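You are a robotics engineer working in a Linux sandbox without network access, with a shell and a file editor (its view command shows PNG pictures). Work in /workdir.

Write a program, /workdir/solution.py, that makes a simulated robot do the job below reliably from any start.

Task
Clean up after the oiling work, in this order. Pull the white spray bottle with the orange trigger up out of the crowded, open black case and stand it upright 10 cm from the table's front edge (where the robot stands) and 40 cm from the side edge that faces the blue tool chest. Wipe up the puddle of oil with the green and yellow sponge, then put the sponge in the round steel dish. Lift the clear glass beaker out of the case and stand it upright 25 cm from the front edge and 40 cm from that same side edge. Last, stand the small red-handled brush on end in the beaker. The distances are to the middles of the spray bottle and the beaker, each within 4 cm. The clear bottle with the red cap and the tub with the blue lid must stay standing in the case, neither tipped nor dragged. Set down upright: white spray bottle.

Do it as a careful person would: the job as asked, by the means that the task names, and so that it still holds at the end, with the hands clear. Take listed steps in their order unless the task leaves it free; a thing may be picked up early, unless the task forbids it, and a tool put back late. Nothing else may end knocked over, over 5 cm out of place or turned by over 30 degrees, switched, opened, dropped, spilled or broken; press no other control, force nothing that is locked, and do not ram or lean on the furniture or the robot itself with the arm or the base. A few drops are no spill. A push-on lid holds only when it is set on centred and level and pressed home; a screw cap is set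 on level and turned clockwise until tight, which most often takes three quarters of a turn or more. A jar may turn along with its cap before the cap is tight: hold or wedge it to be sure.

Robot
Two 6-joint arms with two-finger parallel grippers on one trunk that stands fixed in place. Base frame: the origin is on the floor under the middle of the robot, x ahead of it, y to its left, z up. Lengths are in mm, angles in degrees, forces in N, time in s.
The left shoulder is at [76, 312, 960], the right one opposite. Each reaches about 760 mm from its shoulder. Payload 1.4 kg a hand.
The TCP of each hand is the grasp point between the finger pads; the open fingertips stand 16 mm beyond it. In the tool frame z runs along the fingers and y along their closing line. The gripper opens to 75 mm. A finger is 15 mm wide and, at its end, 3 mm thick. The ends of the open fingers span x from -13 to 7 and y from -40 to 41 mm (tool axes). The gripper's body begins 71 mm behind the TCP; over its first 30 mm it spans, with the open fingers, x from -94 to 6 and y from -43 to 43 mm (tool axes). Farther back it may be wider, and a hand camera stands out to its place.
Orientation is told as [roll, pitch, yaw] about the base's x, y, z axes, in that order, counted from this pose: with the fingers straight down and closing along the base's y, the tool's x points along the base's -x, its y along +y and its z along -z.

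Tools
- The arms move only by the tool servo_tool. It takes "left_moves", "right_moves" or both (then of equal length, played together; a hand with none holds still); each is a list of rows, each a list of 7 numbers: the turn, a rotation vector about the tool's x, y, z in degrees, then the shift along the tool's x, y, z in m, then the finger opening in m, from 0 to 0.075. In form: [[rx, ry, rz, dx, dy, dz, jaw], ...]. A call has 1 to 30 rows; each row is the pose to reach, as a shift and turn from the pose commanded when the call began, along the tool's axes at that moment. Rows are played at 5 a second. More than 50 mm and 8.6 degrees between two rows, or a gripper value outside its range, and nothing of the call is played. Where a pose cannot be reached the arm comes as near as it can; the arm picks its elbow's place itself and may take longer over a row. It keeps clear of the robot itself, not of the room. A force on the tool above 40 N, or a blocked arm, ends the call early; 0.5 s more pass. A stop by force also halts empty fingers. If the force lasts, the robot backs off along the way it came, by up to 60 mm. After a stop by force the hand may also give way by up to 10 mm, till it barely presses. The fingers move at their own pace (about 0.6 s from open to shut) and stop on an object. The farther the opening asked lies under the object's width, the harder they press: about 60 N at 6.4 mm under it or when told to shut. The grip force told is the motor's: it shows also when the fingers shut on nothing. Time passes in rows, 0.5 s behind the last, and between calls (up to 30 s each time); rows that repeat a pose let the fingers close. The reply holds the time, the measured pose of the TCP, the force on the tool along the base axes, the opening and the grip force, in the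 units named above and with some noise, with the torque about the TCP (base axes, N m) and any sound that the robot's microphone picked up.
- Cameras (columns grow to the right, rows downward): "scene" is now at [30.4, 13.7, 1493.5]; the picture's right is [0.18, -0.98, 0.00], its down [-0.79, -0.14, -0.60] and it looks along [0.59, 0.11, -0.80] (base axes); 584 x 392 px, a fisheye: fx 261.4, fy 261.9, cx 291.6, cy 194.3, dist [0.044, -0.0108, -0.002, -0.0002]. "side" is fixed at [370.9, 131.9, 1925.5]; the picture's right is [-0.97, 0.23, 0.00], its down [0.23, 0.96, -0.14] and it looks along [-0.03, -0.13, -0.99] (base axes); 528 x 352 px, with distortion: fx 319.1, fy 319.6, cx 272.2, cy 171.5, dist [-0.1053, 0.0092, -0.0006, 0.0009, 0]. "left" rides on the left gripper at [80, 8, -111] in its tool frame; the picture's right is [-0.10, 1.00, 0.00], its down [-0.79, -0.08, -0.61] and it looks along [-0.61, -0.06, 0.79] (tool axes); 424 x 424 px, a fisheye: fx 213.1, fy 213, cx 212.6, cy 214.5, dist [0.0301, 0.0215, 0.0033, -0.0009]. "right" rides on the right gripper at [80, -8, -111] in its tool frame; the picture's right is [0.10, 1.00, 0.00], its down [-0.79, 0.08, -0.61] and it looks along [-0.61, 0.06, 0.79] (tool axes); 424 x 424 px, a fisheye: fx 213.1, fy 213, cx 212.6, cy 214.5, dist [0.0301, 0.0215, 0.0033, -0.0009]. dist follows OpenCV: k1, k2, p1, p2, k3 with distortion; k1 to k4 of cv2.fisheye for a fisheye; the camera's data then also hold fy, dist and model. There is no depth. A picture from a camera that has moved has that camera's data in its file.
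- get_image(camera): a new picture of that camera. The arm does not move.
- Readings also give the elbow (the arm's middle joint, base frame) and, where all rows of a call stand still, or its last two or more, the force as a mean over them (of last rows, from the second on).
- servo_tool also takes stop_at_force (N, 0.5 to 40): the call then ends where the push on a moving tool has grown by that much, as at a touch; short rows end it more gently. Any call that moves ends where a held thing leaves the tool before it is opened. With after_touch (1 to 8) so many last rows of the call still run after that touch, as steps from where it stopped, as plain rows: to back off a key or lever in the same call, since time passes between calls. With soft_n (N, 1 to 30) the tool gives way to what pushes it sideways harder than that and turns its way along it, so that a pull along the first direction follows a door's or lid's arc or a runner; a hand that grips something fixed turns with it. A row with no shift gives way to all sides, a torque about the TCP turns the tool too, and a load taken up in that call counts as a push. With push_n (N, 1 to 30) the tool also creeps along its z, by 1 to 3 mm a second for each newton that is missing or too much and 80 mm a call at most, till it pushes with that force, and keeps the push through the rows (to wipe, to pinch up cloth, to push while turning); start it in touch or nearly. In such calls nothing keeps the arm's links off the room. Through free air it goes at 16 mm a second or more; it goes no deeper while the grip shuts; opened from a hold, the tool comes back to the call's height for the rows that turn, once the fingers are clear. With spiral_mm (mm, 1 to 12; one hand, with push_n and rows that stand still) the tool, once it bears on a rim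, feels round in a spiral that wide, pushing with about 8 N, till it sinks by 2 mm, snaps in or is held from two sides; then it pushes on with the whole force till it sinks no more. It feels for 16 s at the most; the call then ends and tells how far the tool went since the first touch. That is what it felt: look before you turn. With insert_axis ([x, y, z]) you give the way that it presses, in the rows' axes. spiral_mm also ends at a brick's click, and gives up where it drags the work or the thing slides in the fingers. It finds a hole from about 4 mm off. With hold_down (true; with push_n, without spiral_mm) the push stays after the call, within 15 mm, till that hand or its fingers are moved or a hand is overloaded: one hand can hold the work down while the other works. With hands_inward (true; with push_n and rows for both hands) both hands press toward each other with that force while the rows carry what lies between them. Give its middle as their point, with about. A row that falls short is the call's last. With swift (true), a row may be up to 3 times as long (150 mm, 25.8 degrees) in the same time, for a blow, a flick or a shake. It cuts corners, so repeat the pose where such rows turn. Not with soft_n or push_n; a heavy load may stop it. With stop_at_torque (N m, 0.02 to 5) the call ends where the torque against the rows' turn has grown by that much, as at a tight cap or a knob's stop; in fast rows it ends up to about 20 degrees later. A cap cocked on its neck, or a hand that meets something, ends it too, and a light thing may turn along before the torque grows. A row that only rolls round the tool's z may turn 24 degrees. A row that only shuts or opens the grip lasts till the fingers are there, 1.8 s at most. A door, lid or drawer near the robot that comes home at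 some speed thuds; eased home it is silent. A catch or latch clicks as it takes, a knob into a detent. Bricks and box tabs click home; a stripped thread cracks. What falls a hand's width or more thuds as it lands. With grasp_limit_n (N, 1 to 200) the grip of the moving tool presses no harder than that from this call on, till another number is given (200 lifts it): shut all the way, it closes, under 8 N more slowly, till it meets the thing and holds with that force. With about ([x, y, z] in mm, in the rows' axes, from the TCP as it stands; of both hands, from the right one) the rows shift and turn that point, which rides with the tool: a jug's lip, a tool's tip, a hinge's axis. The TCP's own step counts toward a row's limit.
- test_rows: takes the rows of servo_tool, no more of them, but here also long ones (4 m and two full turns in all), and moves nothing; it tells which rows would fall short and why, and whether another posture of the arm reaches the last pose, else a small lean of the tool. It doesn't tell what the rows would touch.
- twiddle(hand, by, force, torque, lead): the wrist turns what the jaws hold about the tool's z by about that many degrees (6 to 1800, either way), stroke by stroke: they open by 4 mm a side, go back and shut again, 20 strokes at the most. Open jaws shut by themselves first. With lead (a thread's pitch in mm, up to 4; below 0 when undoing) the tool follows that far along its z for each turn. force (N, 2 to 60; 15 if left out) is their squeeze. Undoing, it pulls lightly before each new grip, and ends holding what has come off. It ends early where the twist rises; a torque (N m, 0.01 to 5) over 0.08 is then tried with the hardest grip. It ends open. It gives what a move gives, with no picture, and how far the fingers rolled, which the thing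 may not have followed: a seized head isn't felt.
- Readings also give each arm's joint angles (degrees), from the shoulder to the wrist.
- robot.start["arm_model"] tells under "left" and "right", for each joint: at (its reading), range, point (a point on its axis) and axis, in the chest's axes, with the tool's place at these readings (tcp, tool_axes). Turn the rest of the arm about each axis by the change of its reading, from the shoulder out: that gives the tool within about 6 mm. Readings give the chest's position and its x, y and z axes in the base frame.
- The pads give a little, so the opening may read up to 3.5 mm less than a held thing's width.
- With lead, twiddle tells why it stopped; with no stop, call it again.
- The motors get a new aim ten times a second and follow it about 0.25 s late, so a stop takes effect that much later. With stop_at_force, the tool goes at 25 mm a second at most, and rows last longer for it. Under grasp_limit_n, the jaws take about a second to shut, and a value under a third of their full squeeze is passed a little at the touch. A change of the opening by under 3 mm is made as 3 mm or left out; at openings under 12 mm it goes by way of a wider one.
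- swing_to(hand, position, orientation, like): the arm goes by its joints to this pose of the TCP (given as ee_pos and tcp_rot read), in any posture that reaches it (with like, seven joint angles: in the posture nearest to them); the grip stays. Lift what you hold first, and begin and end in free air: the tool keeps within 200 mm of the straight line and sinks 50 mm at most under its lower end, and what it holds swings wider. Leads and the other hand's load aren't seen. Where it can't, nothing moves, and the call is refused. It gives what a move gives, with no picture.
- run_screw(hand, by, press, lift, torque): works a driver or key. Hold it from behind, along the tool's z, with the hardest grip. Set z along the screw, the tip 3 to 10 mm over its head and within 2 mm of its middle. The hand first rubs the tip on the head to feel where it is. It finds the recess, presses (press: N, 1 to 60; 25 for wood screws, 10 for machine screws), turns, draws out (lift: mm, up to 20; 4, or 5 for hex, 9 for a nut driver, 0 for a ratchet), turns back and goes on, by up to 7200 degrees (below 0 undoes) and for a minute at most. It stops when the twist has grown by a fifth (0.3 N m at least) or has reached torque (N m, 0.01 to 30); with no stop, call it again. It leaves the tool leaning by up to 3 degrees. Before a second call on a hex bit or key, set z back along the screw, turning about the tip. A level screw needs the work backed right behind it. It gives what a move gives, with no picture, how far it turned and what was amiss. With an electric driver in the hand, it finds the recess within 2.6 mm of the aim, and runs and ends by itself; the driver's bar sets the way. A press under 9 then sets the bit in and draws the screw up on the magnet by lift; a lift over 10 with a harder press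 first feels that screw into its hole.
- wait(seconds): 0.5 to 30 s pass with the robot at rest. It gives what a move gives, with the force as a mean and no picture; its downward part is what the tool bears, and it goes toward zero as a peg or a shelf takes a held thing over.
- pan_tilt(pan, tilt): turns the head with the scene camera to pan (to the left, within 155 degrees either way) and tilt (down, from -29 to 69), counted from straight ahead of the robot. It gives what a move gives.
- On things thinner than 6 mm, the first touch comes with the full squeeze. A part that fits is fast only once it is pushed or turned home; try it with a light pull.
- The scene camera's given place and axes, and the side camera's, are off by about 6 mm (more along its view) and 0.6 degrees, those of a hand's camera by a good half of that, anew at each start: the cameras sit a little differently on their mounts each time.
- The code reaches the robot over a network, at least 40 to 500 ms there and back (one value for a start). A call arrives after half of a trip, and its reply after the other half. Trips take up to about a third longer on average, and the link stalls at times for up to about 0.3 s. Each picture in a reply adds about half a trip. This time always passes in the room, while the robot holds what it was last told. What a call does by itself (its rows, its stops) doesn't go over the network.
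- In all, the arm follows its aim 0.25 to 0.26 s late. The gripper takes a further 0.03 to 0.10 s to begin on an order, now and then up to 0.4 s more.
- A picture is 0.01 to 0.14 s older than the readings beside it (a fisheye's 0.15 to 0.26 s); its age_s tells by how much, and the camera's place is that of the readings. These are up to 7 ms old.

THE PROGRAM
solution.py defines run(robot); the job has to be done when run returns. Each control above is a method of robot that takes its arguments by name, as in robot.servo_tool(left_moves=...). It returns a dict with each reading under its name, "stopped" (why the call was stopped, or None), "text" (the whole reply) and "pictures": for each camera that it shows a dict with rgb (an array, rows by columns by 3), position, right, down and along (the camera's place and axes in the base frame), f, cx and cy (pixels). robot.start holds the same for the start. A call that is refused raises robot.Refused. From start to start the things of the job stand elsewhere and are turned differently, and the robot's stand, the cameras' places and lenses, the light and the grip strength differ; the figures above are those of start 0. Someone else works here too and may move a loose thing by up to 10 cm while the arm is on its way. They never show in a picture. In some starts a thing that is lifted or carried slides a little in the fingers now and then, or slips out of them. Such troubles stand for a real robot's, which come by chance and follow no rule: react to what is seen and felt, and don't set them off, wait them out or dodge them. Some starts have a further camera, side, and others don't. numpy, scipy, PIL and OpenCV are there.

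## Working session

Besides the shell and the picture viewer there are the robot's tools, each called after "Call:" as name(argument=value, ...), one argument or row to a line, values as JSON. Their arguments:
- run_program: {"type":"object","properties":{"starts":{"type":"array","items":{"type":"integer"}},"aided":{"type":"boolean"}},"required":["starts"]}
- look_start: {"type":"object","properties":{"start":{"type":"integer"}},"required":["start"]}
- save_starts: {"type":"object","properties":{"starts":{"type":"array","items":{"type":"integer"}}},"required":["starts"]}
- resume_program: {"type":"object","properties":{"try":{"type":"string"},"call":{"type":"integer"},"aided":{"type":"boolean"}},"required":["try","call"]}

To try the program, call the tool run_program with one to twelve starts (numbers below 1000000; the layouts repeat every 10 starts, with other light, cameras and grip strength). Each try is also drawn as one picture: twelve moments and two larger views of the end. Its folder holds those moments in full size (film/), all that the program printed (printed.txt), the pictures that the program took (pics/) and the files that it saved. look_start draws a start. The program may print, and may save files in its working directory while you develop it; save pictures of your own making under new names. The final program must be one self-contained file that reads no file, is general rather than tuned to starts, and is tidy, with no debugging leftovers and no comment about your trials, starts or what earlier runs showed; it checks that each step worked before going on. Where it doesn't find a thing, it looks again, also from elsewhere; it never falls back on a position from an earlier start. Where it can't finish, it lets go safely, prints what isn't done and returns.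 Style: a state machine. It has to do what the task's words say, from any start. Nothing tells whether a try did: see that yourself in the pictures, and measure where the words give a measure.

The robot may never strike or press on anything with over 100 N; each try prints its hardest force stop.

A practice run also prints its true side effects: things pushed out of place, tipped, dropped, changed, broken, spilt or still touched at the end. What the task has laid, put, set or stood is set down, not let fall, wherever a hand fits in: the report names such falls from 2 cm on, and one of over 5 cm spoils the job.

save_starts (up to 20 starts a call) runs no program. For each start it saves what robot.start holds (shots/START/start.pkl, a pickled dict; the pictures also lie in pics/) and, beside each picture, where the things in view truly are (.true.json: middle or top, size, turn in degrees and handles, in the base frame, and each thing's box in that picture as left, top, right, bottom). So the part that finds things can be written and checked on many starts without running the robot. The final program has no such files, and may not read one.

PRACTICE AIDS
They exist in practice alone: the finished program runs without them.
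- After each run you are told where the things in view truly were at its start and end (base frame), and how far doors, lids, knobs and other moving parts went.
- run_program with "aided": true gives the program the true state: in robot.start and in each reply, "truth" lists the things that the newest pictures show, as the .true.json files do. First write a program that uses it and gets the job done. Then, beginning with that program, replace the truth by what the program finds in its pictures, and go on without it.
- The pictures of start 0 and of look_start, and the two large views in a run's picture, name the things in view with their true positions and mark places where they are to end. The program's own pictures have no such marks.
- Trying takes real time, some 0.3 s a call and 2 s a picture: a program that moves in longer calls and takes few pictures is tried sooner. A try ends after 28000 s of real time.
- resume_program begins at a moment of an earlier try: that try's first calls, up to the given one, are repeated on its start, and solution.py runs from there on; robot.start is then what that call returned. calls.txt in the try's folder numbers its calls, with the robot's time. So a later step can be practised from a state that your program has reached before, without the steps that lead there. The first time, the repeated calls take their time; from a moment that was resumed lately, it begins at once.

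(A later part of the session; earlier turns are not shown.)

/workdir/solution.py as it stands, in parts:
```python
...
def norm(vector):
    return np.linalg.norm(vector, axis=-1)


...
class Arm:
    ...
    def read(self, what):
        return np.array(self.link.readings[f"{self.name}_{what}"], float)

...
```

Call:
run_program(
  starts=[200,201,202,203,204,205,206,207,208,209],
  aided=false,
)

```text
start 200: the program ran to its end; ended at 447 s after 272 calls; force stops 0; side effects: none; picture: runs/029_start200/film.png
truly, at the start (base frame, mm): degreaser bottle middle [400.0, 293.0, 855.0], turned -90.0 degrees; table front top [450.0, 584.0, 740.0], turned -90.0 degrees; white spirit bottle middle [477.0, 355.0, 864.0], turned -90.0 degrees; grease tub middle [403.0, 388.0, 766.0], turned -90.0 degrees; sponge middle [415.0, -268.0, 756.0]; parts dish middle [664.0, -245.0, 761.0], turned -85.0 degrees; measuring beaker middle [476.0, 242.0, 790.0], turned -90.0 degrees; grease brush middle [535.0, -56.0, 746.0], turned 100.0 degrees; degreaser bottle trigger middle [400.0, 324.0, 923.0], turned to -0.0 degrees (shut 0.0, open 20.0); lid middle [477.0, 355.0, 978.0], turned -90.0 degrees; zip case middle [440.0, 310.0, 754.0], turned 0.0 degrees; grease lid middle [403.0, 388.0, 788.0], turned -90.0 degrees; zip slider middle [343.0, 415.0, 765.0], slid to 197.0 (shut 0.0, open 197.0)
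truly, at the end (base frame, mm): degreaser bottle middle [396.0, 95.0, 852.0], turned -75.0 degrees; table front top [450.0, 584.0, 740.0], turned -90.0 degrees; white spirit bottle middle [477.0, 355.0, 864.0], turned -90.0 degrees; grease tub middle [403.0, 388.0, 766.0], turned -90.0 degrees; sponge middle [665.0, -248.0, 770.0]; parts dish middle [664.0, -245.0, 761.0], turned -85.0 degrees; measuring beaker middle [550.0, 88.0, 787.0], turned -104.0 degrees; grease brush middle [557.0, 86.0, 827.0], turned 91.0 degrees; lid middle [477.0, 355.0, 978.0], turned -90.0 degrees; grease lid middle [403.0, 388.0, 788.0], turned -90.0 degrees
truly, parts that move: degreaser bottle trigger turns from 0 (shut) to 20 (open) degrees: -0 at the start, -0 to -0 on the way, -0 at the end; zip slider slides from 0 (shut) to 197 (open) mm: 197 at the start, 197 to 197 on the way, 197 at the end; case lid turns from 0 (shut) to 170 (open) degrees: 170 at the start, 170 to 170 on the way, 170 at the end; cut-off lever turns from 0 (shut) to 26 (open) degrees: -0 at the start, -0 to -0 on the way, -0 at the end

start 201: the program ran to its end; ended at 484 s after 288 calls; force stops 0; side effects: none; picture: runs/029_start201/film.png
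truly, at the start (base frame, mm): degreaser bottle middle [350.0, 243.0, 855.0], turned -90.0 degrees; table front top [400.0, 534.0, 740.0], turned -90.0 degrees; white spirit bottle middle [426.0, 305.0, 864.0], turned -90.0 degrees; grease tub middle [353.0, 338.0, 766.0], turned -90.0 degrees; sponge middle [406.0, -257.0, 756.0]; parts dish middle [640.0, -282.0, 761.0], turned -103.0 degrees; measuring beaker middle [426.0, 192.0, 790.0], turned -90.0 degrees; grease brush middle [506.0, -118.0, 746.0], turned 7.0 degrees; degreaser bottle trigger middle [350.0, 274.0, 923.0], turned to -0.0 degrees (shut 0.0, open 20.0); lid middle [426.0, 305.0, 978.0], turned -90.0 degrees; zip case middle [390.0, 260.0, 754.0], turned 0.0 degrees; grease lid middle [353.0, 338.0, 788.0], turned -90.0 degrees; zip slider middle [293.0, 365.0, 765.0], slid to 197.0 (shut 0.0, open 197.0); case lid middle [572.0, 260.0, 774.0], turned to 170.0 degrees (shut 0.0, open 170.0)
truly, at the end (base frame, mm): degreaser bottle middle [347.0, 51.0, 852.0], turned -75.0 degrees; table front top [400.0, 534.0, 740.0], turned -90.0 degrees; white spirit bottle middle [426.0, 305.0, 864.0], turned -90.0 degrees; grease tub middle [353.0, 338.0, 766.0], turned -90.0 degrees; sponge middle [642.0, -283.0, 770.0]; parts dish middle [640.0, -282.0, 761.0], turned -103.0 degrees; measuring beaker middle [503.0, 42.0, 787.0], turned -105.0 degrees; grease brush middle [507.0, 41.0, 827.0], turned 106.0 degrees; lid middle [426.0, 305.0, 978.0], turned -90.0 degrees; grease lid middle [353.0, 338.0, 788.0], turned -90.0 degrees
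truly, parts that move: degreaser bottle trigger turns from 0 (shut) to 20 (open) degrees: -0 at the start, -0 to -0 on the way, -0 at the end; zip slider slides from 0 (shut) to 197 (open) mm: 197 at the start, 197 to 197 on the way, 197 at the end; case lid turns from 0 (shut) to 170 (open) degrees: 170 at the start, 170 to 170 on the way, 170 at the end; cut-off lever turns from 0 (shut) to 26 (open) degrees: -0 at the start, -0 to -0 on the way, -0 at the end
Trying to stand the brush in the beaker: a move of the right arm was stopped: stopped in row 3 (right hand): the held thing left the tool; the commanded pose is now the measured one.

start 202: the program ran to its end; ended at 442 s after 283 calls; force stops 0; side effects: none; picture: runs/029_start202/film.png
truly, at the start (base frame, mm): degreaser bottle middle [350.0, 243.0, 855.0], turned -90.0 degrees; table front top [400.0, 534.0, 740.0], turned -90.0 degrees; white spirit bottle middle [427.0, 305.0, 864.0], turned -90.0 degrees; grease tub middle [353.0, 338.0, 766.0], turned -90.0 degrees; sponge middle [335.0, -306.0, 756.0]; parts dish middle [546.0, -290.0, 761.0], turned -79.0 degrees; measuring beaker middle [426.0, 192.0, 790.0], turned -90.0 degrees; grease brush middle [516.0, -104.0, 746.0], turned -26.0 degrees; degreaser bottle trigger middle [350.0, 274.0, 923.0], turned to -0.0 degrees (shut 0.0, open 20.0); lid middle [427.0, 305.0, 978.0], turned -90.0 degrees; grease lid middle [353.0, 338.0, 788.0], turned -90.0 degrees; zip case middle [390.0, 260.0, 754.0], turned 0.0 degrees; zip slider middle [293.0, 365.0, 765.0], slid to 197.0 (shut 0.0, open 197.0); case lid middle [572.0, 260.0, 774.0], turned to 170.0 degrees (shut 0.0, open 170.0)
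truly, at the end (base frame, mm): degreaser bottle middle [352.0, 48.0, 852.0], turned -89.0 degrees; table front top [400.0, 534.0, 740.0], turned -90.0 degrees; white spirit bottle middle [427.0, 305.0, 864.0], turned -90.0 degrees; grease tub middle [353.0, 338.0, 766.0], turned -90.0 degrees; sponge middle [545.0, -289.0, 770.0]; parts dish middle [546.0, -290.0, 761.0], turned -79.0 degrees; measuring beaker middle [505.0, 44.0, 787.0], turned -150.0 degrees; grease brush middle [507.0, 43.0, 827.0], turned 91.0 degrees; lid middle [427.0, 305.0, 978.0], turned -90.0 degrees; grease lid middle [353.0, 338.0, 788.0], turned -90.0 degrees
truly, parts that move: degreaser bottle trigger turns from 0 (shut) to 20 (open) degrees: -0 at the start, -0 to -0 on the way, -0 at the end; zip slider slides from 0 (shut) to 197 (open) mm: 197 at the start, 197 to 197 on the way, 197 at the end; case lid turns from 0 (shut) to 170 (open) degrees: 170 at the start, 170 to 170 on the way, 170 at the end; cut-off lever turns from 0 (shut) to 26 (open) degrees: -0 at the start, -0 to -0 on the way, -0 at the end; parts scale tare button slides from 0 (shut) to 2 (open) mm: -0 at the start, -0 to -0 on the way, -0 at the end

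start 203: the program ran to its end; ended at 623 s after 311 calls; force stops 0; side effects: none; picture: runs/029_start203/film.png
truly, at the start (base frame, mm): degreaser bottle middle [350.0, 243.0, 855.0], turned -90.0 degrees; table front top [400.0, 534.0, 740.0], turned -90.0 degrees; white spirit bottle middle [426.0, 305.0, 864.0], turned -90.0 degrees; grease tub middle [353.0, 338.0, 766.0], turned -90.0 degrees; sponge middle [362.0, -302.0, 756.0]; parts dish middle [554.0, -263.0, 761.0], turned 174.0 degrees; measuring beaker middle [434.0, 215.0, 790.0], turned 176.0 degrees; grease brush middle [507.0, -74.0, 746.0], turned 158.0 degrees; grease lid middle [353.0, 338.0, 788.0], turned -90.0 degrees; degreaser bottle trigger middle [350.0, 274.0, 923.0], turned to -0.0 degrees (shut 0.0, open 20.0); lid middle [426.0, 305.0, 978.0], turned -90.0 degrees; zip slider middle [293.0, 365.0, 765.0], slid to 197.0 (shut 0.0, open 197.0); zip case middle [390.0, 260.0, 754.0], turned 0.0 degrees; case lid middle [572.0, 260.0, 774.0], turned to 170.0 degrees (shut 0.0, open 170.0); minus key middle [590.0, 593.0, 757.0], slid to -0.0 (shut 0.0, open 2.0); handlebar display middle [633.0, 569.0, 767.0], turned -90.0 degrees
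truly, at the end (base frame, mm): degreaser bottle middle [351.0, 52.0, 852.0], turned -90.0 degrees; table front top [400.0, 534.0, 740.0], turned -90.0 degrees; white spirit bottle middle [426.0, 305.0, 864.0], turned -90.0 degrees; grease tub middle [353.0, 338.0, 766.0], turned -90.0 degrees; sponge middle [561.0, -264.0, 770.0]; parts dish middle [554.0, -263.0, 761.0], turned 174.0 degrees; measuring beaker middle [504.0, 44.0, 787.0], turned 122.0 degrees; grease brush middle [508.0, 44.0, 827.0], turned 89.0 degrees; lid middle [426.0, 305.0, 978.0], turned -90.0 degrees; grease lid middle [353.0, 338.0, 788.0], turned -90.0 degrees
truly, parts that move: degreaser bottle trigger turns from 0 (shut) to 20 (open) degrees: -0 at the start, -0 to -0 on the way, -0 at the end; zip slider slides from 0 (shut) to 197 (open) mm: 197 at the start, 197 to 197 on the way, 197 at the end; case lid turns from 0 (shut) to 170 (open) degrees: 170 at the start, 170 to 170 on the way, 170 at the end; minus key slides from 0 (shut) to 2 (open) mm: -0 at the start, -0 to -0 on the way, -0 at the end; power key slides from 0 (shut) to 2 (open) mm: -0 at the start, -0 to -0 on the way, -0 at the end; cut-off lever turns from 0 (shut) to 26 (open) degrees: -0 at the start, -0 to -0 on the way, -0 at the end

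start 204: the program ran to its end; ended at 474 s after 305 calls; force stops 0; side effects: none; picture: runs/029_start204/film.png
truly, at the start (base frame, mm): degreaser bottle middle [400.0, 243.0, 855.0], turned -90.0 degrees; table front top [450.0, 534.0, 740.0], turned -90.0 degrees; white spirit bottle middle [476.0, 305.0, 864.0], turned -90.0 degrees; grease tub middle [403.0, 338.0, 766.0], turned -90.0 degrees; sponge middle [349.0, -253.0, 756.0]; parts dish middle [620.0, -199.0, 761.0], turned -162.0 degrees; measuring beaker middle [476.0, 192.0, 790.0], turned -90.0 degrees; grease brush middle [557.0, -68.0, 746.0], turned 4.0 degrees; degreaser bottle trigger middle [400.0, 274.0, 923.0], turned to -0.0 degrees (shut 0.0, open 20.0); lid middle [476.0, 305.0, 978.0], turned -90.0 degrees; zip slider middle [343.0, 365.0, 765.0], slid to 197.0 (shut 0.0, open 197.0); grease lid middle [403.0, 338.0, 788.0], turned -90.0 degrees; zip case middle [440.0, 260.0, 754.0], turned 0.0 degrees; cut-off brake middle [718.0, -58.0, 756.0], turned -90.0 degrees; cut-off lever middle [770.0, -131.0, 750.0], turned to -0.0 degrees (shut 0.0, open 26.0)
truly, at the end (base frame, mm): degreaser bottle middle [395.0, 49.0, 852.0], turned -75.0 degrees; table front top [450.0, 534.0, 740.0], turned -90.0 degrees; white spirit bottle middle [476.0, 305.0, 864.0], turned -90.0 degrees; grease tub middle [403.0, 338.0, 766.0], turned -90.0 degrees; sponge middle [620.0, -199.0, 770.0]; parts dish middle [620.0, -199.0, 761.0], turned -162.0 degrees; measuring beaker middle [551.0, 43.0, 787.0], turned -101.0 degrees; grease brush middle [556.0, 41.0, 827.0], turned 75.0 degrees; lid middle [476.0, 305.0, 978.0], turned -90.0 degrees; grease lid middle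 [403.0, 338.0, 788.0], turned -90.0 degrees
truly, parts that move: degreaser bottle trigger turns from 0 (shut) to 20 (open) degrees: -0 at the start, -0 to -0 on the way, -0 at the end; zip slider slides from 0 (shut) to 197 (open) mm: 197 at the start, 197 to 197 on the way, 197 at the end; cut-off lever turns from 0 (shut) to 26 (open) degrees: -0 at the start, -0 to -0 on the way, -0 at the end; case lid turns from 0 (shut) to 170 (open) degrees: 170 at the start, 170 to 170 on the way, 170 at the end; parts scale tare button slides from 0 (shut) to 2 (open) mm: -0 at the start, -0 to -0 on the way, -0 at the end

start 205: the program ran to its end; ended at 475 s after 305 calls; force stops 0; side effects: none; picture: runs/029_start205/film.png
truly, at the start (base frame, mm): degreaser bottle middle [400.0, 243.0, 855.0], turned -90.0 degrees; table front top [450.0, 534.0, 740.0], turned -90.0 degrees; white spirit bottle middle [477.0, 305.0, 864.0], turned -90.0 degrees; grease tub middle [403.0, 338.0, 766.0], turned -90.0 degrees; sponge middle [470.0, -262.0, 756.0]; parts dish middle [612.0, -302.0, 761.0], turned 180.0 degrees; measuring beaker middle [476.0, 192.0, 790.0], turned -90.0 degrees; grease brush middle [542.0, -54.0, 746.0], turned 9.0 degrees; degreaser bottle trigger middle [400.0, 274.0, 923.0], turned to -0.0 degrees (shut 0.0, open 20.0); lid middle [477.0, 305.0, 978.0], turned -90.0 degrees; zip slider middle [343.0, 365.0, 765.0], slid to 197.0 (shut 0.0, open 197.0); grease lid middle [403.0, 338.0, 788.0], turned -90.0 degrees; zip case middle [440.0, 260.0, 754.0], turned 0.0 degrees
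truly, at the end (base frame, mm): degreaser bottle middle [399.0, 54.0, 852.0], turned -59.0 degrees; table front top [450.0, 534.0, 740.0], turned -90.0 degrees; white spirit bottle middle [477.0, 305.0, 864.0], turned -90.0 degrees; grease tub middle [403.0, 338.0, 766.0], turned -90.0 degrees; sponge middle [619.0, -305.0, 770.0]; parts dish middle [612.0, -302.0, 761.0], turned 180.0 degrees; measuring beaker middle [557.0, 51.0, 787.0], turned -105.0 degrees; grease brush middle [562.0, 50.0, 827.0], turned 76.0 degrees; lid middle [477.0, 305.0, 978.0], turned -90.0 degrees; grease lid middle [403.0, 338.0, 788.0], turned -90.0 degrees
truly, parts that move: degreaser bottle trigger turns from 0 (shut) to 20 (open) degrees: -0 at the start, -0 to -0 on the way, -0 at the end; zip slider slides from 0 (shut) to 197 (open) mm: 197 at the start, 197 to 197 on the way, 197 at the end; case lid turns from 0 (shut) to 170 (open) degrees: 170 at the start, 170 to 170 on the way, 170 at the end; cut-off lever turns from 0 (shut) to 26 (open) degrees: -0 at the start, -0 to -0 on the way, -0 at the end

start 206: the program ran to its end; ended at 530 s after 335 calls; force stops 0; side effects: none; picture: runs/029_start206/film.png
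truly, at the start (base frame, mm): degreaser bottle middle [400.0, 193.0, 855.0], turned -90.0 degrees; table front top [450.0, 484.0, 740.0], turned -90.0 degrees; white spirit bottle middle [477.0, 255.0, 864.0], turned -90.0 degrees; grease tub middle [403.0, 288.0, 766.0], turned -90.0 degrees; sponge middle [440.0, -303.0, 756.0]; parts dish middle [735.0, -331.0, 761.0], turned -2.0 degrees; measuring beaker middle [487.0, 117.0, 790.0], turned 86.0 degrees; grease brush middle [545.0, -140.0, 746.0], turned -16.0 degrees; degreaser bottle trigger middle [400.0, 224.0, 923.0], turned to -0.0 degrees (shut 0.0, open 20.0); lid middle [477.0, 255.0, 978.0], turned -90.0 degrees; grease lid middle [403.0, 288.0, 788.0], turned -90.0 degrees; zip slider middle [343.0, 315.0, 765.0], slid to 197.0 (shut 0.0, open 197.0); zip case middle [440.0, 210.0, 754.0], turned 0.0 degrees; case lid middle [622.0, 210.0, 774.0], turned to 170.0 degrees (shut 0.0, open 170.0)
truly, at the end (base frame, mm): degreaser bottle middle [396.0, -4.0, 852.0], turned -75.0 degrees; table front top [450.0, 484.0, 740.0], turned -90.0 degrees; white spirit bottle middle [477.0, 255.0, 864.0], turned -90.0 degrees; grease tub middle [403.0, 288.0, 766.0], turned -90.0 degrees; sponge middle [725.0, -331.0, 770.0]; parts dish middle [730.0, -331.0, 761.0], turned -2.0 degrees; measuring beaker middle [551.0, -17.0, 787.0], turned 86.0 degrees; grease brush middle [553.0, -17.0, 827.0], turned 92.0 degrees; lid middle [477.0, 255.0, 978.0], turned -90.0 degrees
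truly, parts that move: degreaser bottle trigger turns from 0 (shut) to 20 (open) degrees: -0 at the start, -0 to -0 on the way, -0 at the end; zip slider slides from 0 (shut) to 197 (open) mm: 197 at the start, 197 to 197 on the way, 197 at the end; case lid turns from 0 (shut) to 170 (open) degrees: 170 at the start, 170 to 170 on the way, 170 at the end; cut-off lever turns from 0 (shut) to 26 (open) degrees: -0 at the start, -0 to -0 on the way, -0 at the end; parts scale tare button slides from 0 (shut) to 2 (open) mm: -0 at the start, -0 to -0 on the way, -0 at the end

start 207: the program ran to its end; ended at 684 s after 345 calls; force stops 0; side effects: none; picture: runs/029_start207/film.png
truly, at the start (base frame, mm): degreaser bottle middle [450.0, 243.0, 855.0], turned -90.0 degrees; table front top [500.0, 534.0, 740.0], turned -90.0 degrees; white spirit bottle middle [527.0, 305.0, 864.0], turned -90.0 degrees; grease tub middle [453.0, 338.0, 766.0], turned -90.0 degrees; sponge middle [484.0, -319.0, 756.0]; parts dish middle [654.0, -268.0, 761.0], turned 106.0 degrees; measuring beaker middle [526.0, 192.0, 790.0], turned -90.0 degrees; grease brush middle [596.0, -112.0, 746.0], turned -157.0 degrees; degreaser bottle trigger middle [450.0, 274.0, 923.0], turned to -0.0 degrees (shut 0.0, open 20.0); lid middle [527.0, 305.0, 978.0], turned -90.0 degrees; zip slider middle [393.0, 365.0, 765.0], slid to 197.0 (shut 0.0, open 197.0); grease lid middle [453.0, 338.0, 788.0], turned -90.0 degrees; zip case middle [490.0, 260.0, 754.0], turned 0.0 degrees
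truly, at the end (base frame, mm): degreaser bottle middle [450.0, 53.0, 852.0], turned -75.0 degrees; table front top [500.0, 534.0, 740.0], turned -90.0 degrees; white spirit bottle middle [527.0, 305.0, 864.0], turned -90.0 degrees; grease tub middle [453.0, 338.0, 766.0], turned -90.0 degrees; sponge middle [662.0, -270.0, 770.0]; parts dish middle [654.0, -268.0, 761.0], turned 106.0 degrees; measuring beaker middle [603.0, 51.0, 787.0], turned -98.0 degrees; grease brush middle [608.0, 50.0, 827.0], turned 75.0 degrees; lid middle [527.0, 305.0, 978.0], turned -90.0 degrees
truly, parts that move: degreaser bottle trigger turns from 0 (shut) to 20 (open) degrees: -0 at the start, -0 to -0 on the way, -0 at the end; zip slider slides from 0 (shut) to 197 (open) mm: 197 at the start, 197 to 197 on the way, 197 at the end; case lid turns from 0 (shut) to 170 (open) degrees: 170 at the start, 170 to 170 on the way, 170 at the end; cut-off lever turns from 0 (shut) to 26 (open) degrees: -0 at the start, -0 to -0 on the way, -0 at the end
Trying to stand the spray bottle at its place: a move of the left arm was stopped: stopped in row 5 (left hand): the held thing left the tool; the commanded pose is now the measured one.

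start 208: the program ran to its end; ended at 596 s after 304 calls; force stops 0; side effects: none; picture: runs/029_start208/film.png
truly, at the start (base frame, mm): degreaser bottle middle [400.0, 243.0, 855.0], turned -90.0 degrees; table front top [450.0, 534.0, 740.0], turned -90.0 degrees; white spirit bottle middle [477.0, 305.0, 864.0], turned -90.0 degrees; grease tub middle [403.0, 338.0, 766.0], turned -90.0 degrees; sponge middle [339.0, -263.0, 756.0]; parts dish middle [702.0, -284.0, 761.0], turned -176.0 degrees; measuring beaker middle [476.0, 192.0, 790.0], turned -90.0 degrees; grease brush middle [549.0, -159.0, 746.0], turned -96.0 degrees; degreaser bottle trigger middle [400.0, 274.0, 923.0], turned to -0.0 degrees (shut 0.0, open 20.0); lid middle [477.0, 305.0, 978.0], turned -90.0 degrees; zip slider middle [343.0, 365.0, 765.0], slid to 197.0 (shut 0.0, open 197.0); grease lid middle [403.0, 338.0, 788.0], turned -90.0 degrees; zip case middle [440.0, 260.0, 754.0], turned 0.0 degrees
truly, at the end (base frame, mm): degreaser bottle middle [402.0, 52.0, 852.0], turned -88.0 degrees; table front top [450.0, 534.0, 740.0], turned -90.0 degrees; white spirit bottle middle [477.0, 305.0, 864.0], turned -90.0 degrees; grease tub middle [403.0, 338.0, 766.0], turned -90.0 degrees; sponge middle [707.0, -287.0, 770.0]; parts dish middle [702.0, -284.0, 761.0], turned -176.0 degrees; measuring beaker middle [555.0, 47.0, 787.0], turned -149.0 degrees; grease brush middle [555.0, 45.0, 827.0], turned 91.0 degrees; lid middle [477.0, 305.0, 978.0], turned -90.0 degrees; grease lid middle [403.0, 338.0, 788.0], turned -90.0 degrees
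truly, parts that move: degreaser bottle trigger turns from 0 (shut) to 20 (open) degrees: -0 at the start, -0 to -0 on the way, -0 at the end; zip slider slides from 0 (shut) to 197 (open) mm: 197 at the start, 197 to 197 on the way, 197 at the end; case lid turns from 0 (shut) to 170 (open) degrees: 170 at the start, 170 to 170 on the way, 170 at the end; cut-off lever turns from 0 (shut) to 26 (open) degrees: -0 at the start, -0 to -0 on the way, -0 at the end; parts scale tare button slides from 0 (shut) to 2 (open) mm: -0 at the start, -0 to -0 on the way, -0 at the end

start 209: the program ran to its end; ended at 503 s after 274 calls; force stops 0; side effects: none; picture: runs/029_start209/film.png
truly, at the start (base frame, mm): degreaser bottle middle [350.0, 293.0, 855.0], turned -90.0 degrees; table front top [400.0, 584.0, 740.0], turned -90.0 degrees; white spirit bottle middle [426.0, 355.0, 864.0], turned -90.0 degrees; grease tub middle [353.0, 388.0, 766.0], turned -90.0 degrees; sponge middle [413.0, -269.0, 756.0]; parts dish middle [553.0, -175.0, 761.0], turned 91.0 degrees; measuring beaker middle [426.0, 242.0, 790.0], turned -90.0 degrees; grease brush middle [494.0, -35.0, 746.0], turned 160.0 degrees; degreaser bottle trigger middle [350.0, 324.0, 923.0], turned to -0.0 degrees (shut 0.0, open 20.0); lid middle [426.0, 355.0, 978.0], turned -90.0 degrees; zip case middle [390.0, 310.0, 754.0], turned 0.0 degrees; grease lid middle [353.0, 388.0, 788.0], turned -90.0 degrees; zip slider middle [293.0, 415.0, 765.0], slid to 197.0 (shut 0.0, open 197.0); case lid middle [572.0, 310.0, 774.0], turned to 170.0 degrees (shut 0.0, open 170.0); cut-off lever middle [720.0, -81.0, 750.0], turned to -0.0 degrees (shut 0.0, open 26.0); cut-off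 brake middle [668.0, -8.0, 756.0], turned -90.0 degrees
truly, at the end (base frame, mm): degreaser bottle middle [345.0, 99.0, 852.0], turned -75.0 degrees; table front top [400.0, 584.0, 740.0], turned -90.0 degrees; white spirit bottle middle [426.0, 355.0, 864.0], turned -90.0 degrees; grease tub middle [353.0, 388.0, 766.0], turned -90.0 degrees; sponge middle [555.0, -175.0, 770.0]; parts dish middle [553.0, -175.0, 761.0], turned 91.0 degrees; measuring beaker middle [502.0, 90.0, 787.0], turned -108.0 degrees; grease brush middle [510.0, 90.0, 827.0], turned 61.0 degrees; lid middle [426.0, 355.0, 978.0], turned -90.0 degrees; grease lid middle [353.0, 388.0, 788.0], turned -90.0 degrees
truly, parts that move: degreaser bottle trigger turns from 0 (shut) to 20 (open) degrees: -0 at the start, -0 to -0 on the way, -0 at the end; zip slider slides from 0 (shut) to 197 (open) mm: 197 at the start, 197 to 197 on the way, 197 at the end; case lid turns from 0 (shut) to 170 (open) degrees: 170 at the start, 170 to 170 on the way, 170 at the end; cut-off lever turns from 0 (shut) to 26 (open) degrees: -0 at the start, -0 to -0 on the way, -0 at the end; parts scale tare button slides from 0 (shut) to 2 (open) mm: -0 at the start, -0 to -0 on the way, -0 at the end
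```

```bash
cd /workdir && cmp solution.py dev/solution_029.py && echo same; export OMP_NUM_THREADS=1 OPENBLAS_NUM_THREADS=1; cat dev/t_oil.py; python3 dev/t_oil.py '029_*'; for d in runs/029_*; do echo "== $d"; cat $d/printed.txt | head -5; done; ls runs/029_start200 runs/029_start200/film
python3 - <<'E'
import numpy as np
R={200:((450,584),(396,95),(550,88)),201:((400,534),(347,51),(503,42)),202:((400,534),(352,48),(505,44)),203:((400,534),(351,52),(504,44)),204:((450,534),(395,49),(551,43)),205:((450,534),(399,54),(557,51)),206:((450,484),(396,-4),(551,-17)),207:((500,534),(450,53),(603,51)),208:((450,534),(402,52),(555,47)),209:((400,584),(345,99),(502,90))}
for k,(t,s,b) in R.items():
    t=np.array(t); print(k, round(np.linalg.norm(t+(-50,-494)-s),1), round(np.linalg.norm(t+(100,-494)-b),1))
E
```

```text
same
from lib import *
def pic(f):
    d=json.load(open(f[:-4]+'.json')); d['rgb']=cv2.imread(f)[...,::-1]; return View(d)
ims=[];lab=[]
for run in sorted(sum((glob.glob('/workdir/runs/'+a) for a in sys.argv[1:]),[])):
    fs=sorted(glob.glob(run+'/pics/*scene.png')); fs=[f for f in fs if not f.split('/')[-1].startswith('000')]
    vs=[pic(f) for f in fs[:2]]; b=Bench(vs); m=b.table.CELLS[b.puddle>0].mean(0)
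    P=m+at_height(grid(np.arange(110,-110,-1.4),np.arange(110,-110,-1.4)),0)
    for v in (vs[0],pic(fs[-1])):
        ims.append(v.at(v.rgb,P).astype(np.uint8)[...,::-1].copy()); lab.append(run.split('/')[-1])
        col=v.at(v.colour,P); f=col[...,0]-col[...,1]+.45*(col[...,2]-col[...,1])
        ims.append(np.dstack([np.clip(128-f*1200,0,255).astype(np.uint8)]*3)); lab.append('')
mont(ims,8,labels=lab)
== runs/029_start200
== runs/029_start201
Trying to stand the brush in the beaker: a move of the right arm was stopped: stopped in row 3 (right hand): the held thing left the tool; the commanded pose is now the measured one.
== runs/029_start202
== runs/029_start203
== runs/029_start204
== runs/029_start205
== runs/029_start206
== runs/029_start207
Trying to stand the spray bottle at its place: a move of the left arm was stopped: stopped in row 5 (left hand): the held thing left the tool; the commanded pose is now the measured one.
== runs/029_start208
== runs/029_start209
runs/029_start200:
calls.txt
film
film.png
pics
printed.txt
solution.py

runs/029_start200/film:
00_0s.png
01_14s.png
02_47s.png
03_71s.png
04_95s.png
05_126s.png
06_166s.png
07_205s.png
08_255s.png
09_319s.png
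10_398s.png
11_447s.png
200 6.4 2.0
201 11.4 3.6
202 8.2 6.4
203 12.0 5.7
204 10.3 3.2
205 14.0 13.0
206 7.2 7.1
207 13.0 11.4
208 12.2 8.6
209 10.3 2.0
```

View /workdir/runs/029_start207/film.png

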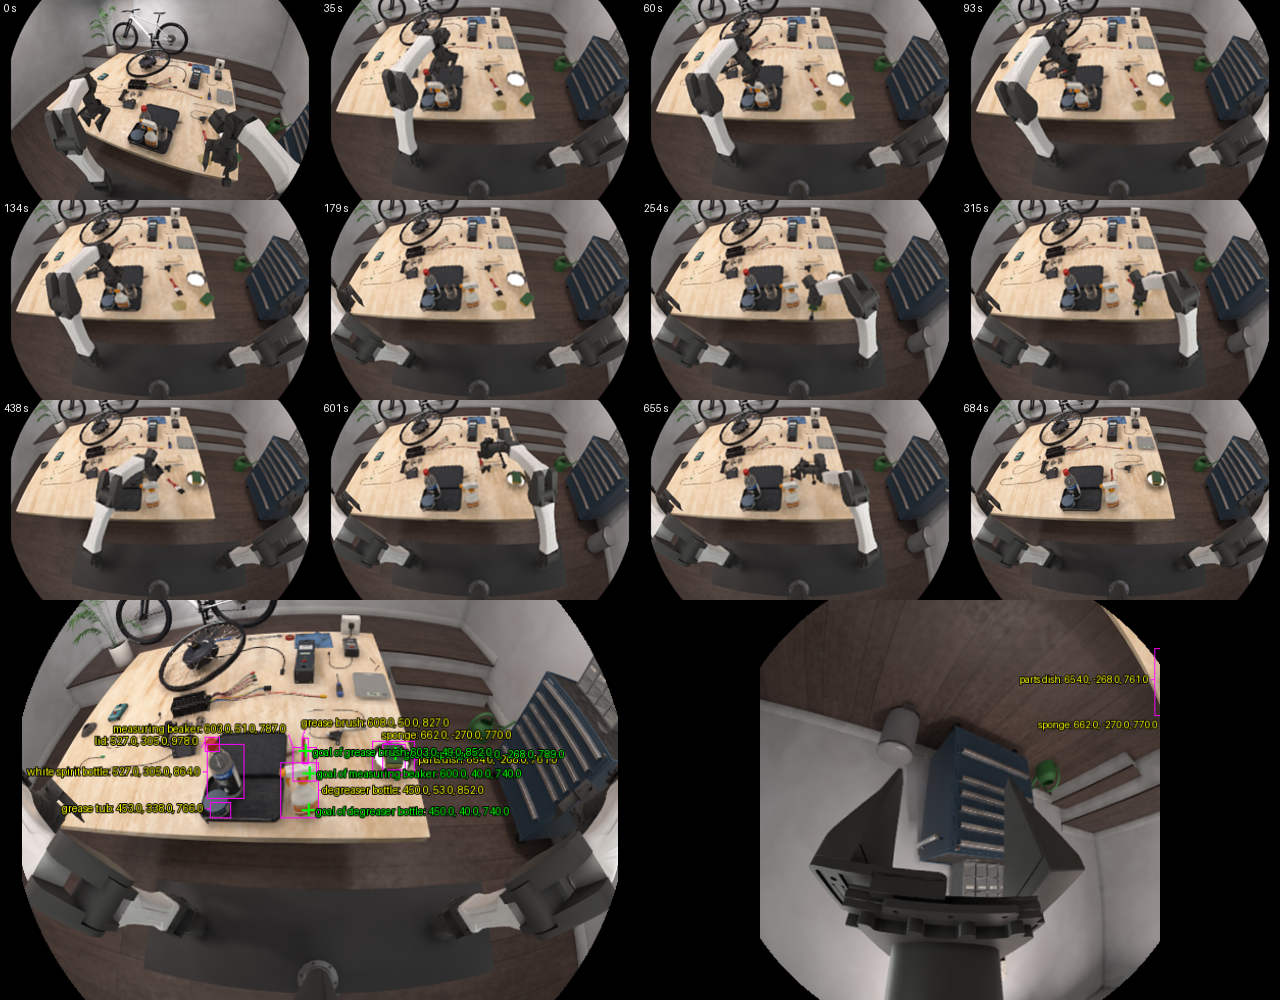

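View /workdir/v/a.png

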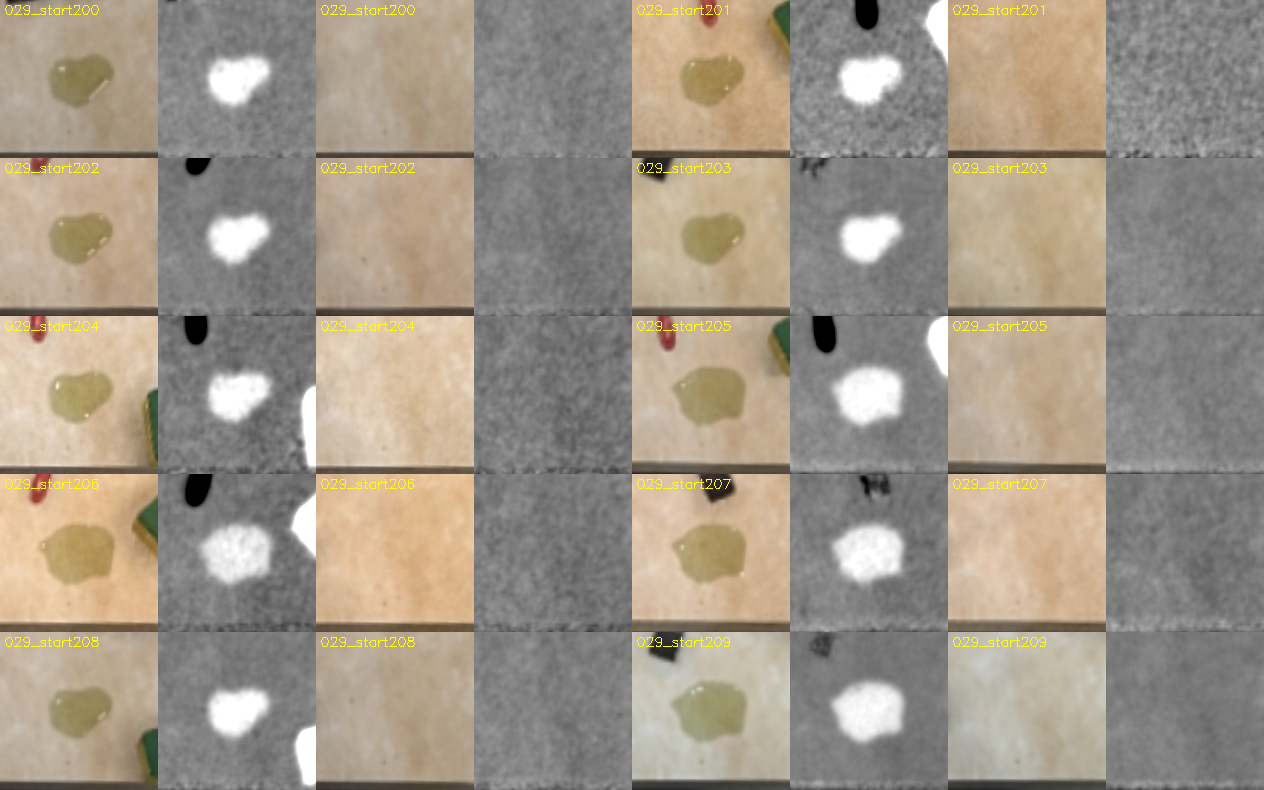

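```bash
cd /workdir && export OMP_NUM_THREADS=1 OPENBLAS_NUM_THREADS=1
for s in 201 207; do echo "== $s"; grep -n -i -B4 -A5 "left the tool\|stopped" runs/029_start$s/calls.txt | cut -c1-220 | head -24; done; head -5 runs/029_start201/calls.txt | cut -c1-200; ls runs/029_start207/pics | grep png | tr '\n' ' '; echo; ls runs/029_start201/pics | grep png | tr '\n' ' '
python3 - <<'E'
import glob,cv2,numpy as np
ims=[]
for run in sorted(glob.glob('/workdir/runs/029_*')):
    sc=sorted(glob.glob(run+'/pics/*scene.png'))[-1]; lf=sorted(glob.glob(run+'/pics/*left.png'))[-1]
    a=cv2.resize(cv2.imread(sc)[85:265,165:445],(420,270),interpolation=cv2.INTER_CUBIC)
    b=cv2.resize(cv2.imread(lf)[30:330,70:370],(270,270))
    im=np.hstack([a,b]); cv2.putText(im,run[-3:],(4,20),0,0.7,(0,255,255),2); ims.append(im)
cv2.imwrite('/workdir/v/ends_029.png',np.vstack([np.hstack(ims[i:i+2]) for i in range(0,10,2)]))
E
```

```text
== 201
== 207
1 1.3 s pan_tilt
2 3.0 s servo_tool
3 7.5 s servo_tool
4 9.2 s servo_tool
5 13.5 s servo_tool
000_left.png 000_right.png 000_scene.png 000_side.png 008_scene.png 009_scene.png 013_left.png 016_left.png 020_left.png 023_left.png 026_left.png 033_left.png 059_left.png 062_left.png 066_left.png 070_left.png 089_left.png 104_left.png 110_right.png 114_right.png 117_right.png 206_right.png 209_right.png 232_right.png 236_left.png 240_left.png 243_left.png 258_left.png 281_left.png 286_right.png 291_right.png 294_right.png 298_right.png 313_right.png 336_right.png 339_right.png 356_right.png 359_left.png 361_scene.png 387_scene.png 390_left.png 392_scene.png 
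000_left.png 000_right.png 000_scene.png 000_side.png 008_scene.png 009_scene.png 013_left.png 017_left.png 021_left.png 025_left.png 028_left.png 044_left.png 060_left.png 066_right.png 070_right.png 073_right.png 166_right.png 169_right.png 187_right.png 192_left.png 194_left.png 199_left.png 217_left.png 233_left.png 239_right.png 242_right.png 246_right.png 264_left.png 268_right.png 271_right.png 275_right.png 281_right.png 296_right.png 299_left.png 302_scene.png 325_scene.png 328_left.png 330_scene.png 
```

View /workdir/v/ends_029.png

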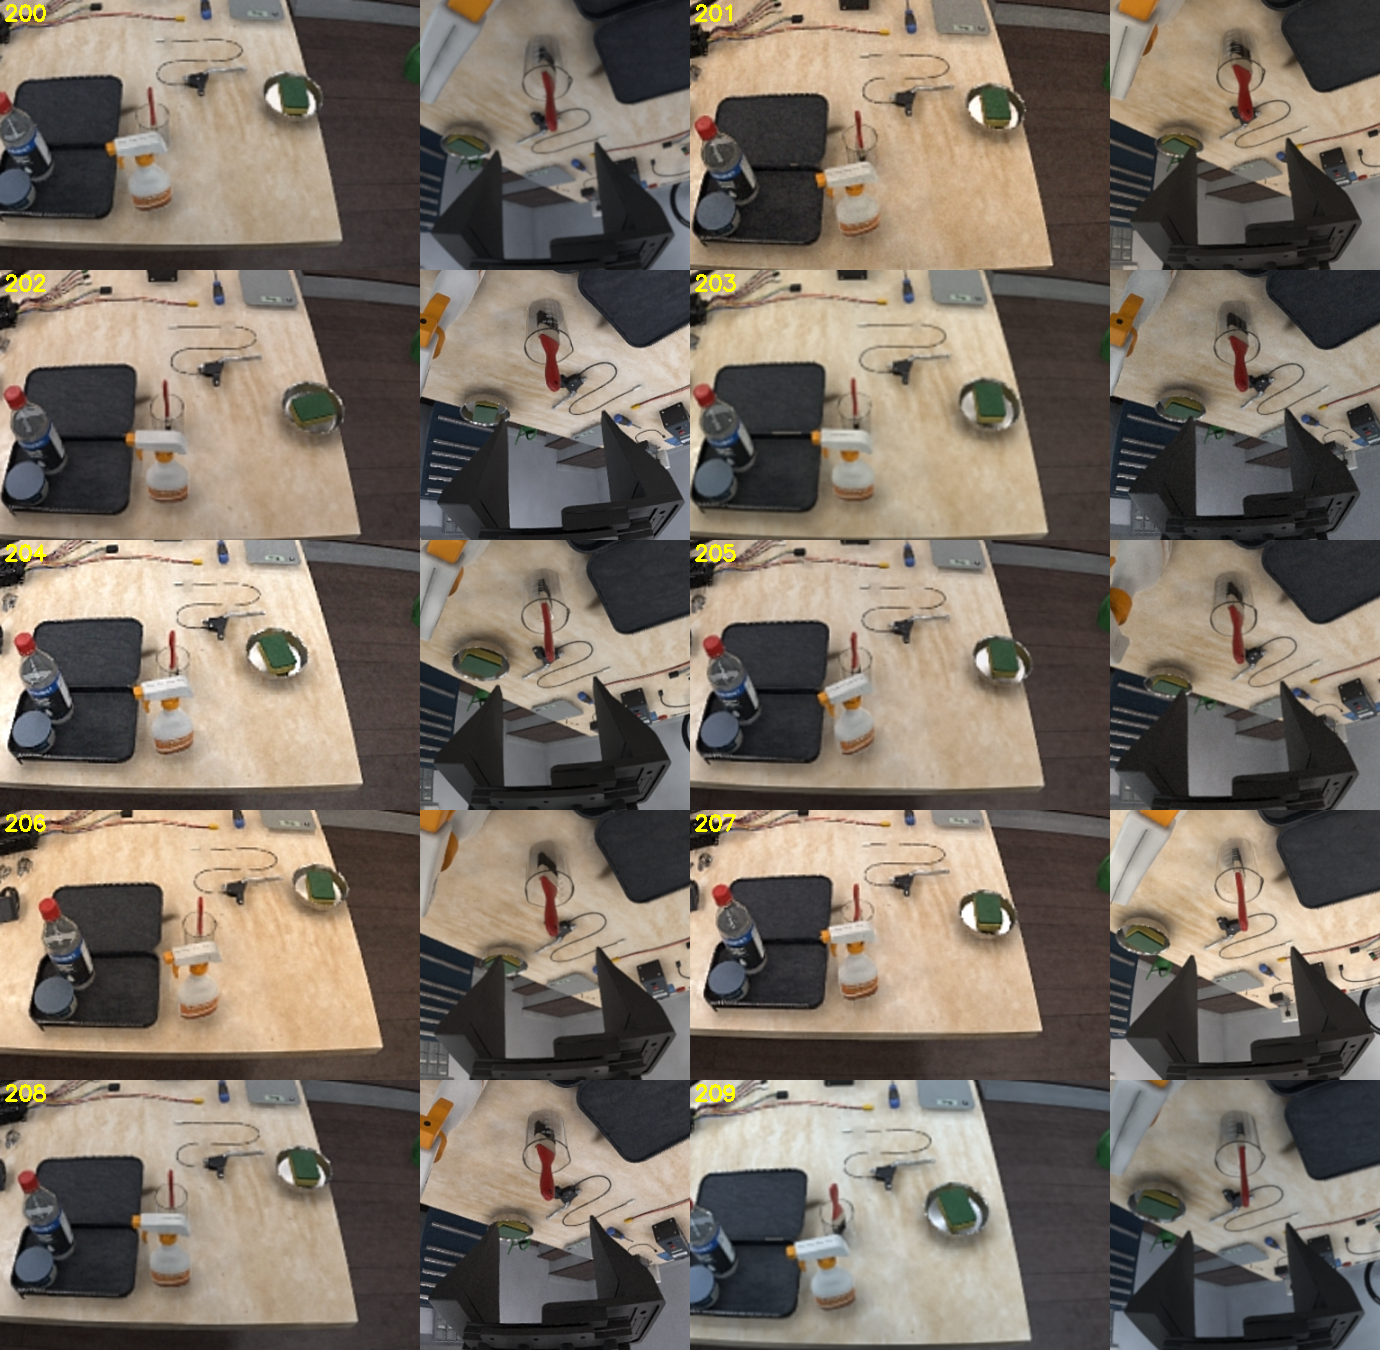

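```bash
cd /workdir && python3 - <<'E'
import cv2,numpy as np
def row(s,names):
    out=[]
    for n in names:
        im=cv2.resize(cv2.imread(f'/workdir/runs/029_start{s}/pics/{n}.png'),(330,330)); cv2.putText(im,f'{s} {n}',(4,20),0,0.6,(0,255,255),2); out.append(im)
    return np.hstack(out)
cv2.imwrite('/workdir/v/slips_029.png',np.vstack([row(207,['023_left','033_left','059_left','062_left']),row(201,['242_right','246_right','268_right','271_right'])]))
E
```

```text
(no output)
```

View /workdir/v/slips_029.png

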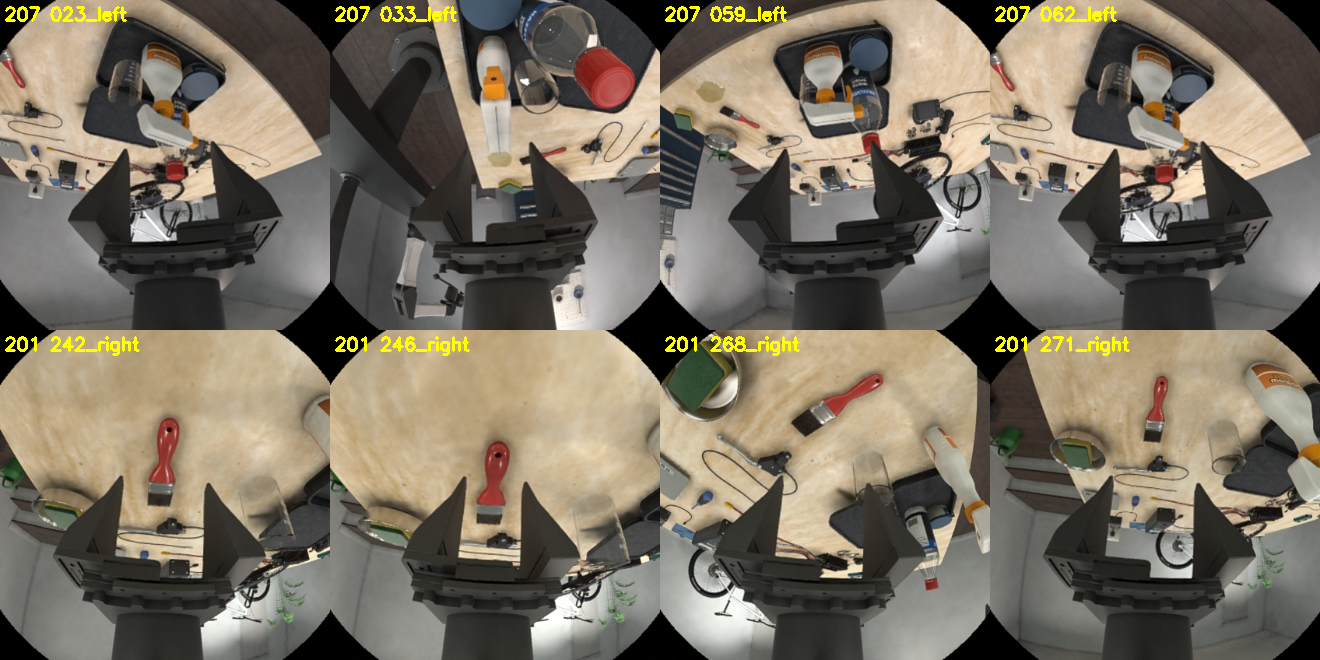

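```bash
cd /workdir && cmp solution.py runs/029_start209/solution.py && echo "solution.py is the tried version"; grep -n -i "truth\|open(\|imwrite\|pickle\|#DEV" solution.py; grep -c "print(" solution.py; python3 - <<'E'
import ast,re,collections
src=open('/workdir/solution.py').read(); t=ast.parse(src)
words=collections.Counter(re.findall(r'[A-Za-z_]\w*',src))
names=[n.name for n in ast.walk(t) if isinstance(n,(ast.FunctionDef,ast.ClassDef))]+[x.id for n in t.body if isinstance(n,ast.Assign) for y in n.targets for x in ast.walk(y) if isinstance(x,ast.Name)]
print('unused:',[n for n in names if words[n]<2])
E
```

```text
solution.py is the tried version
2
unused: []
```

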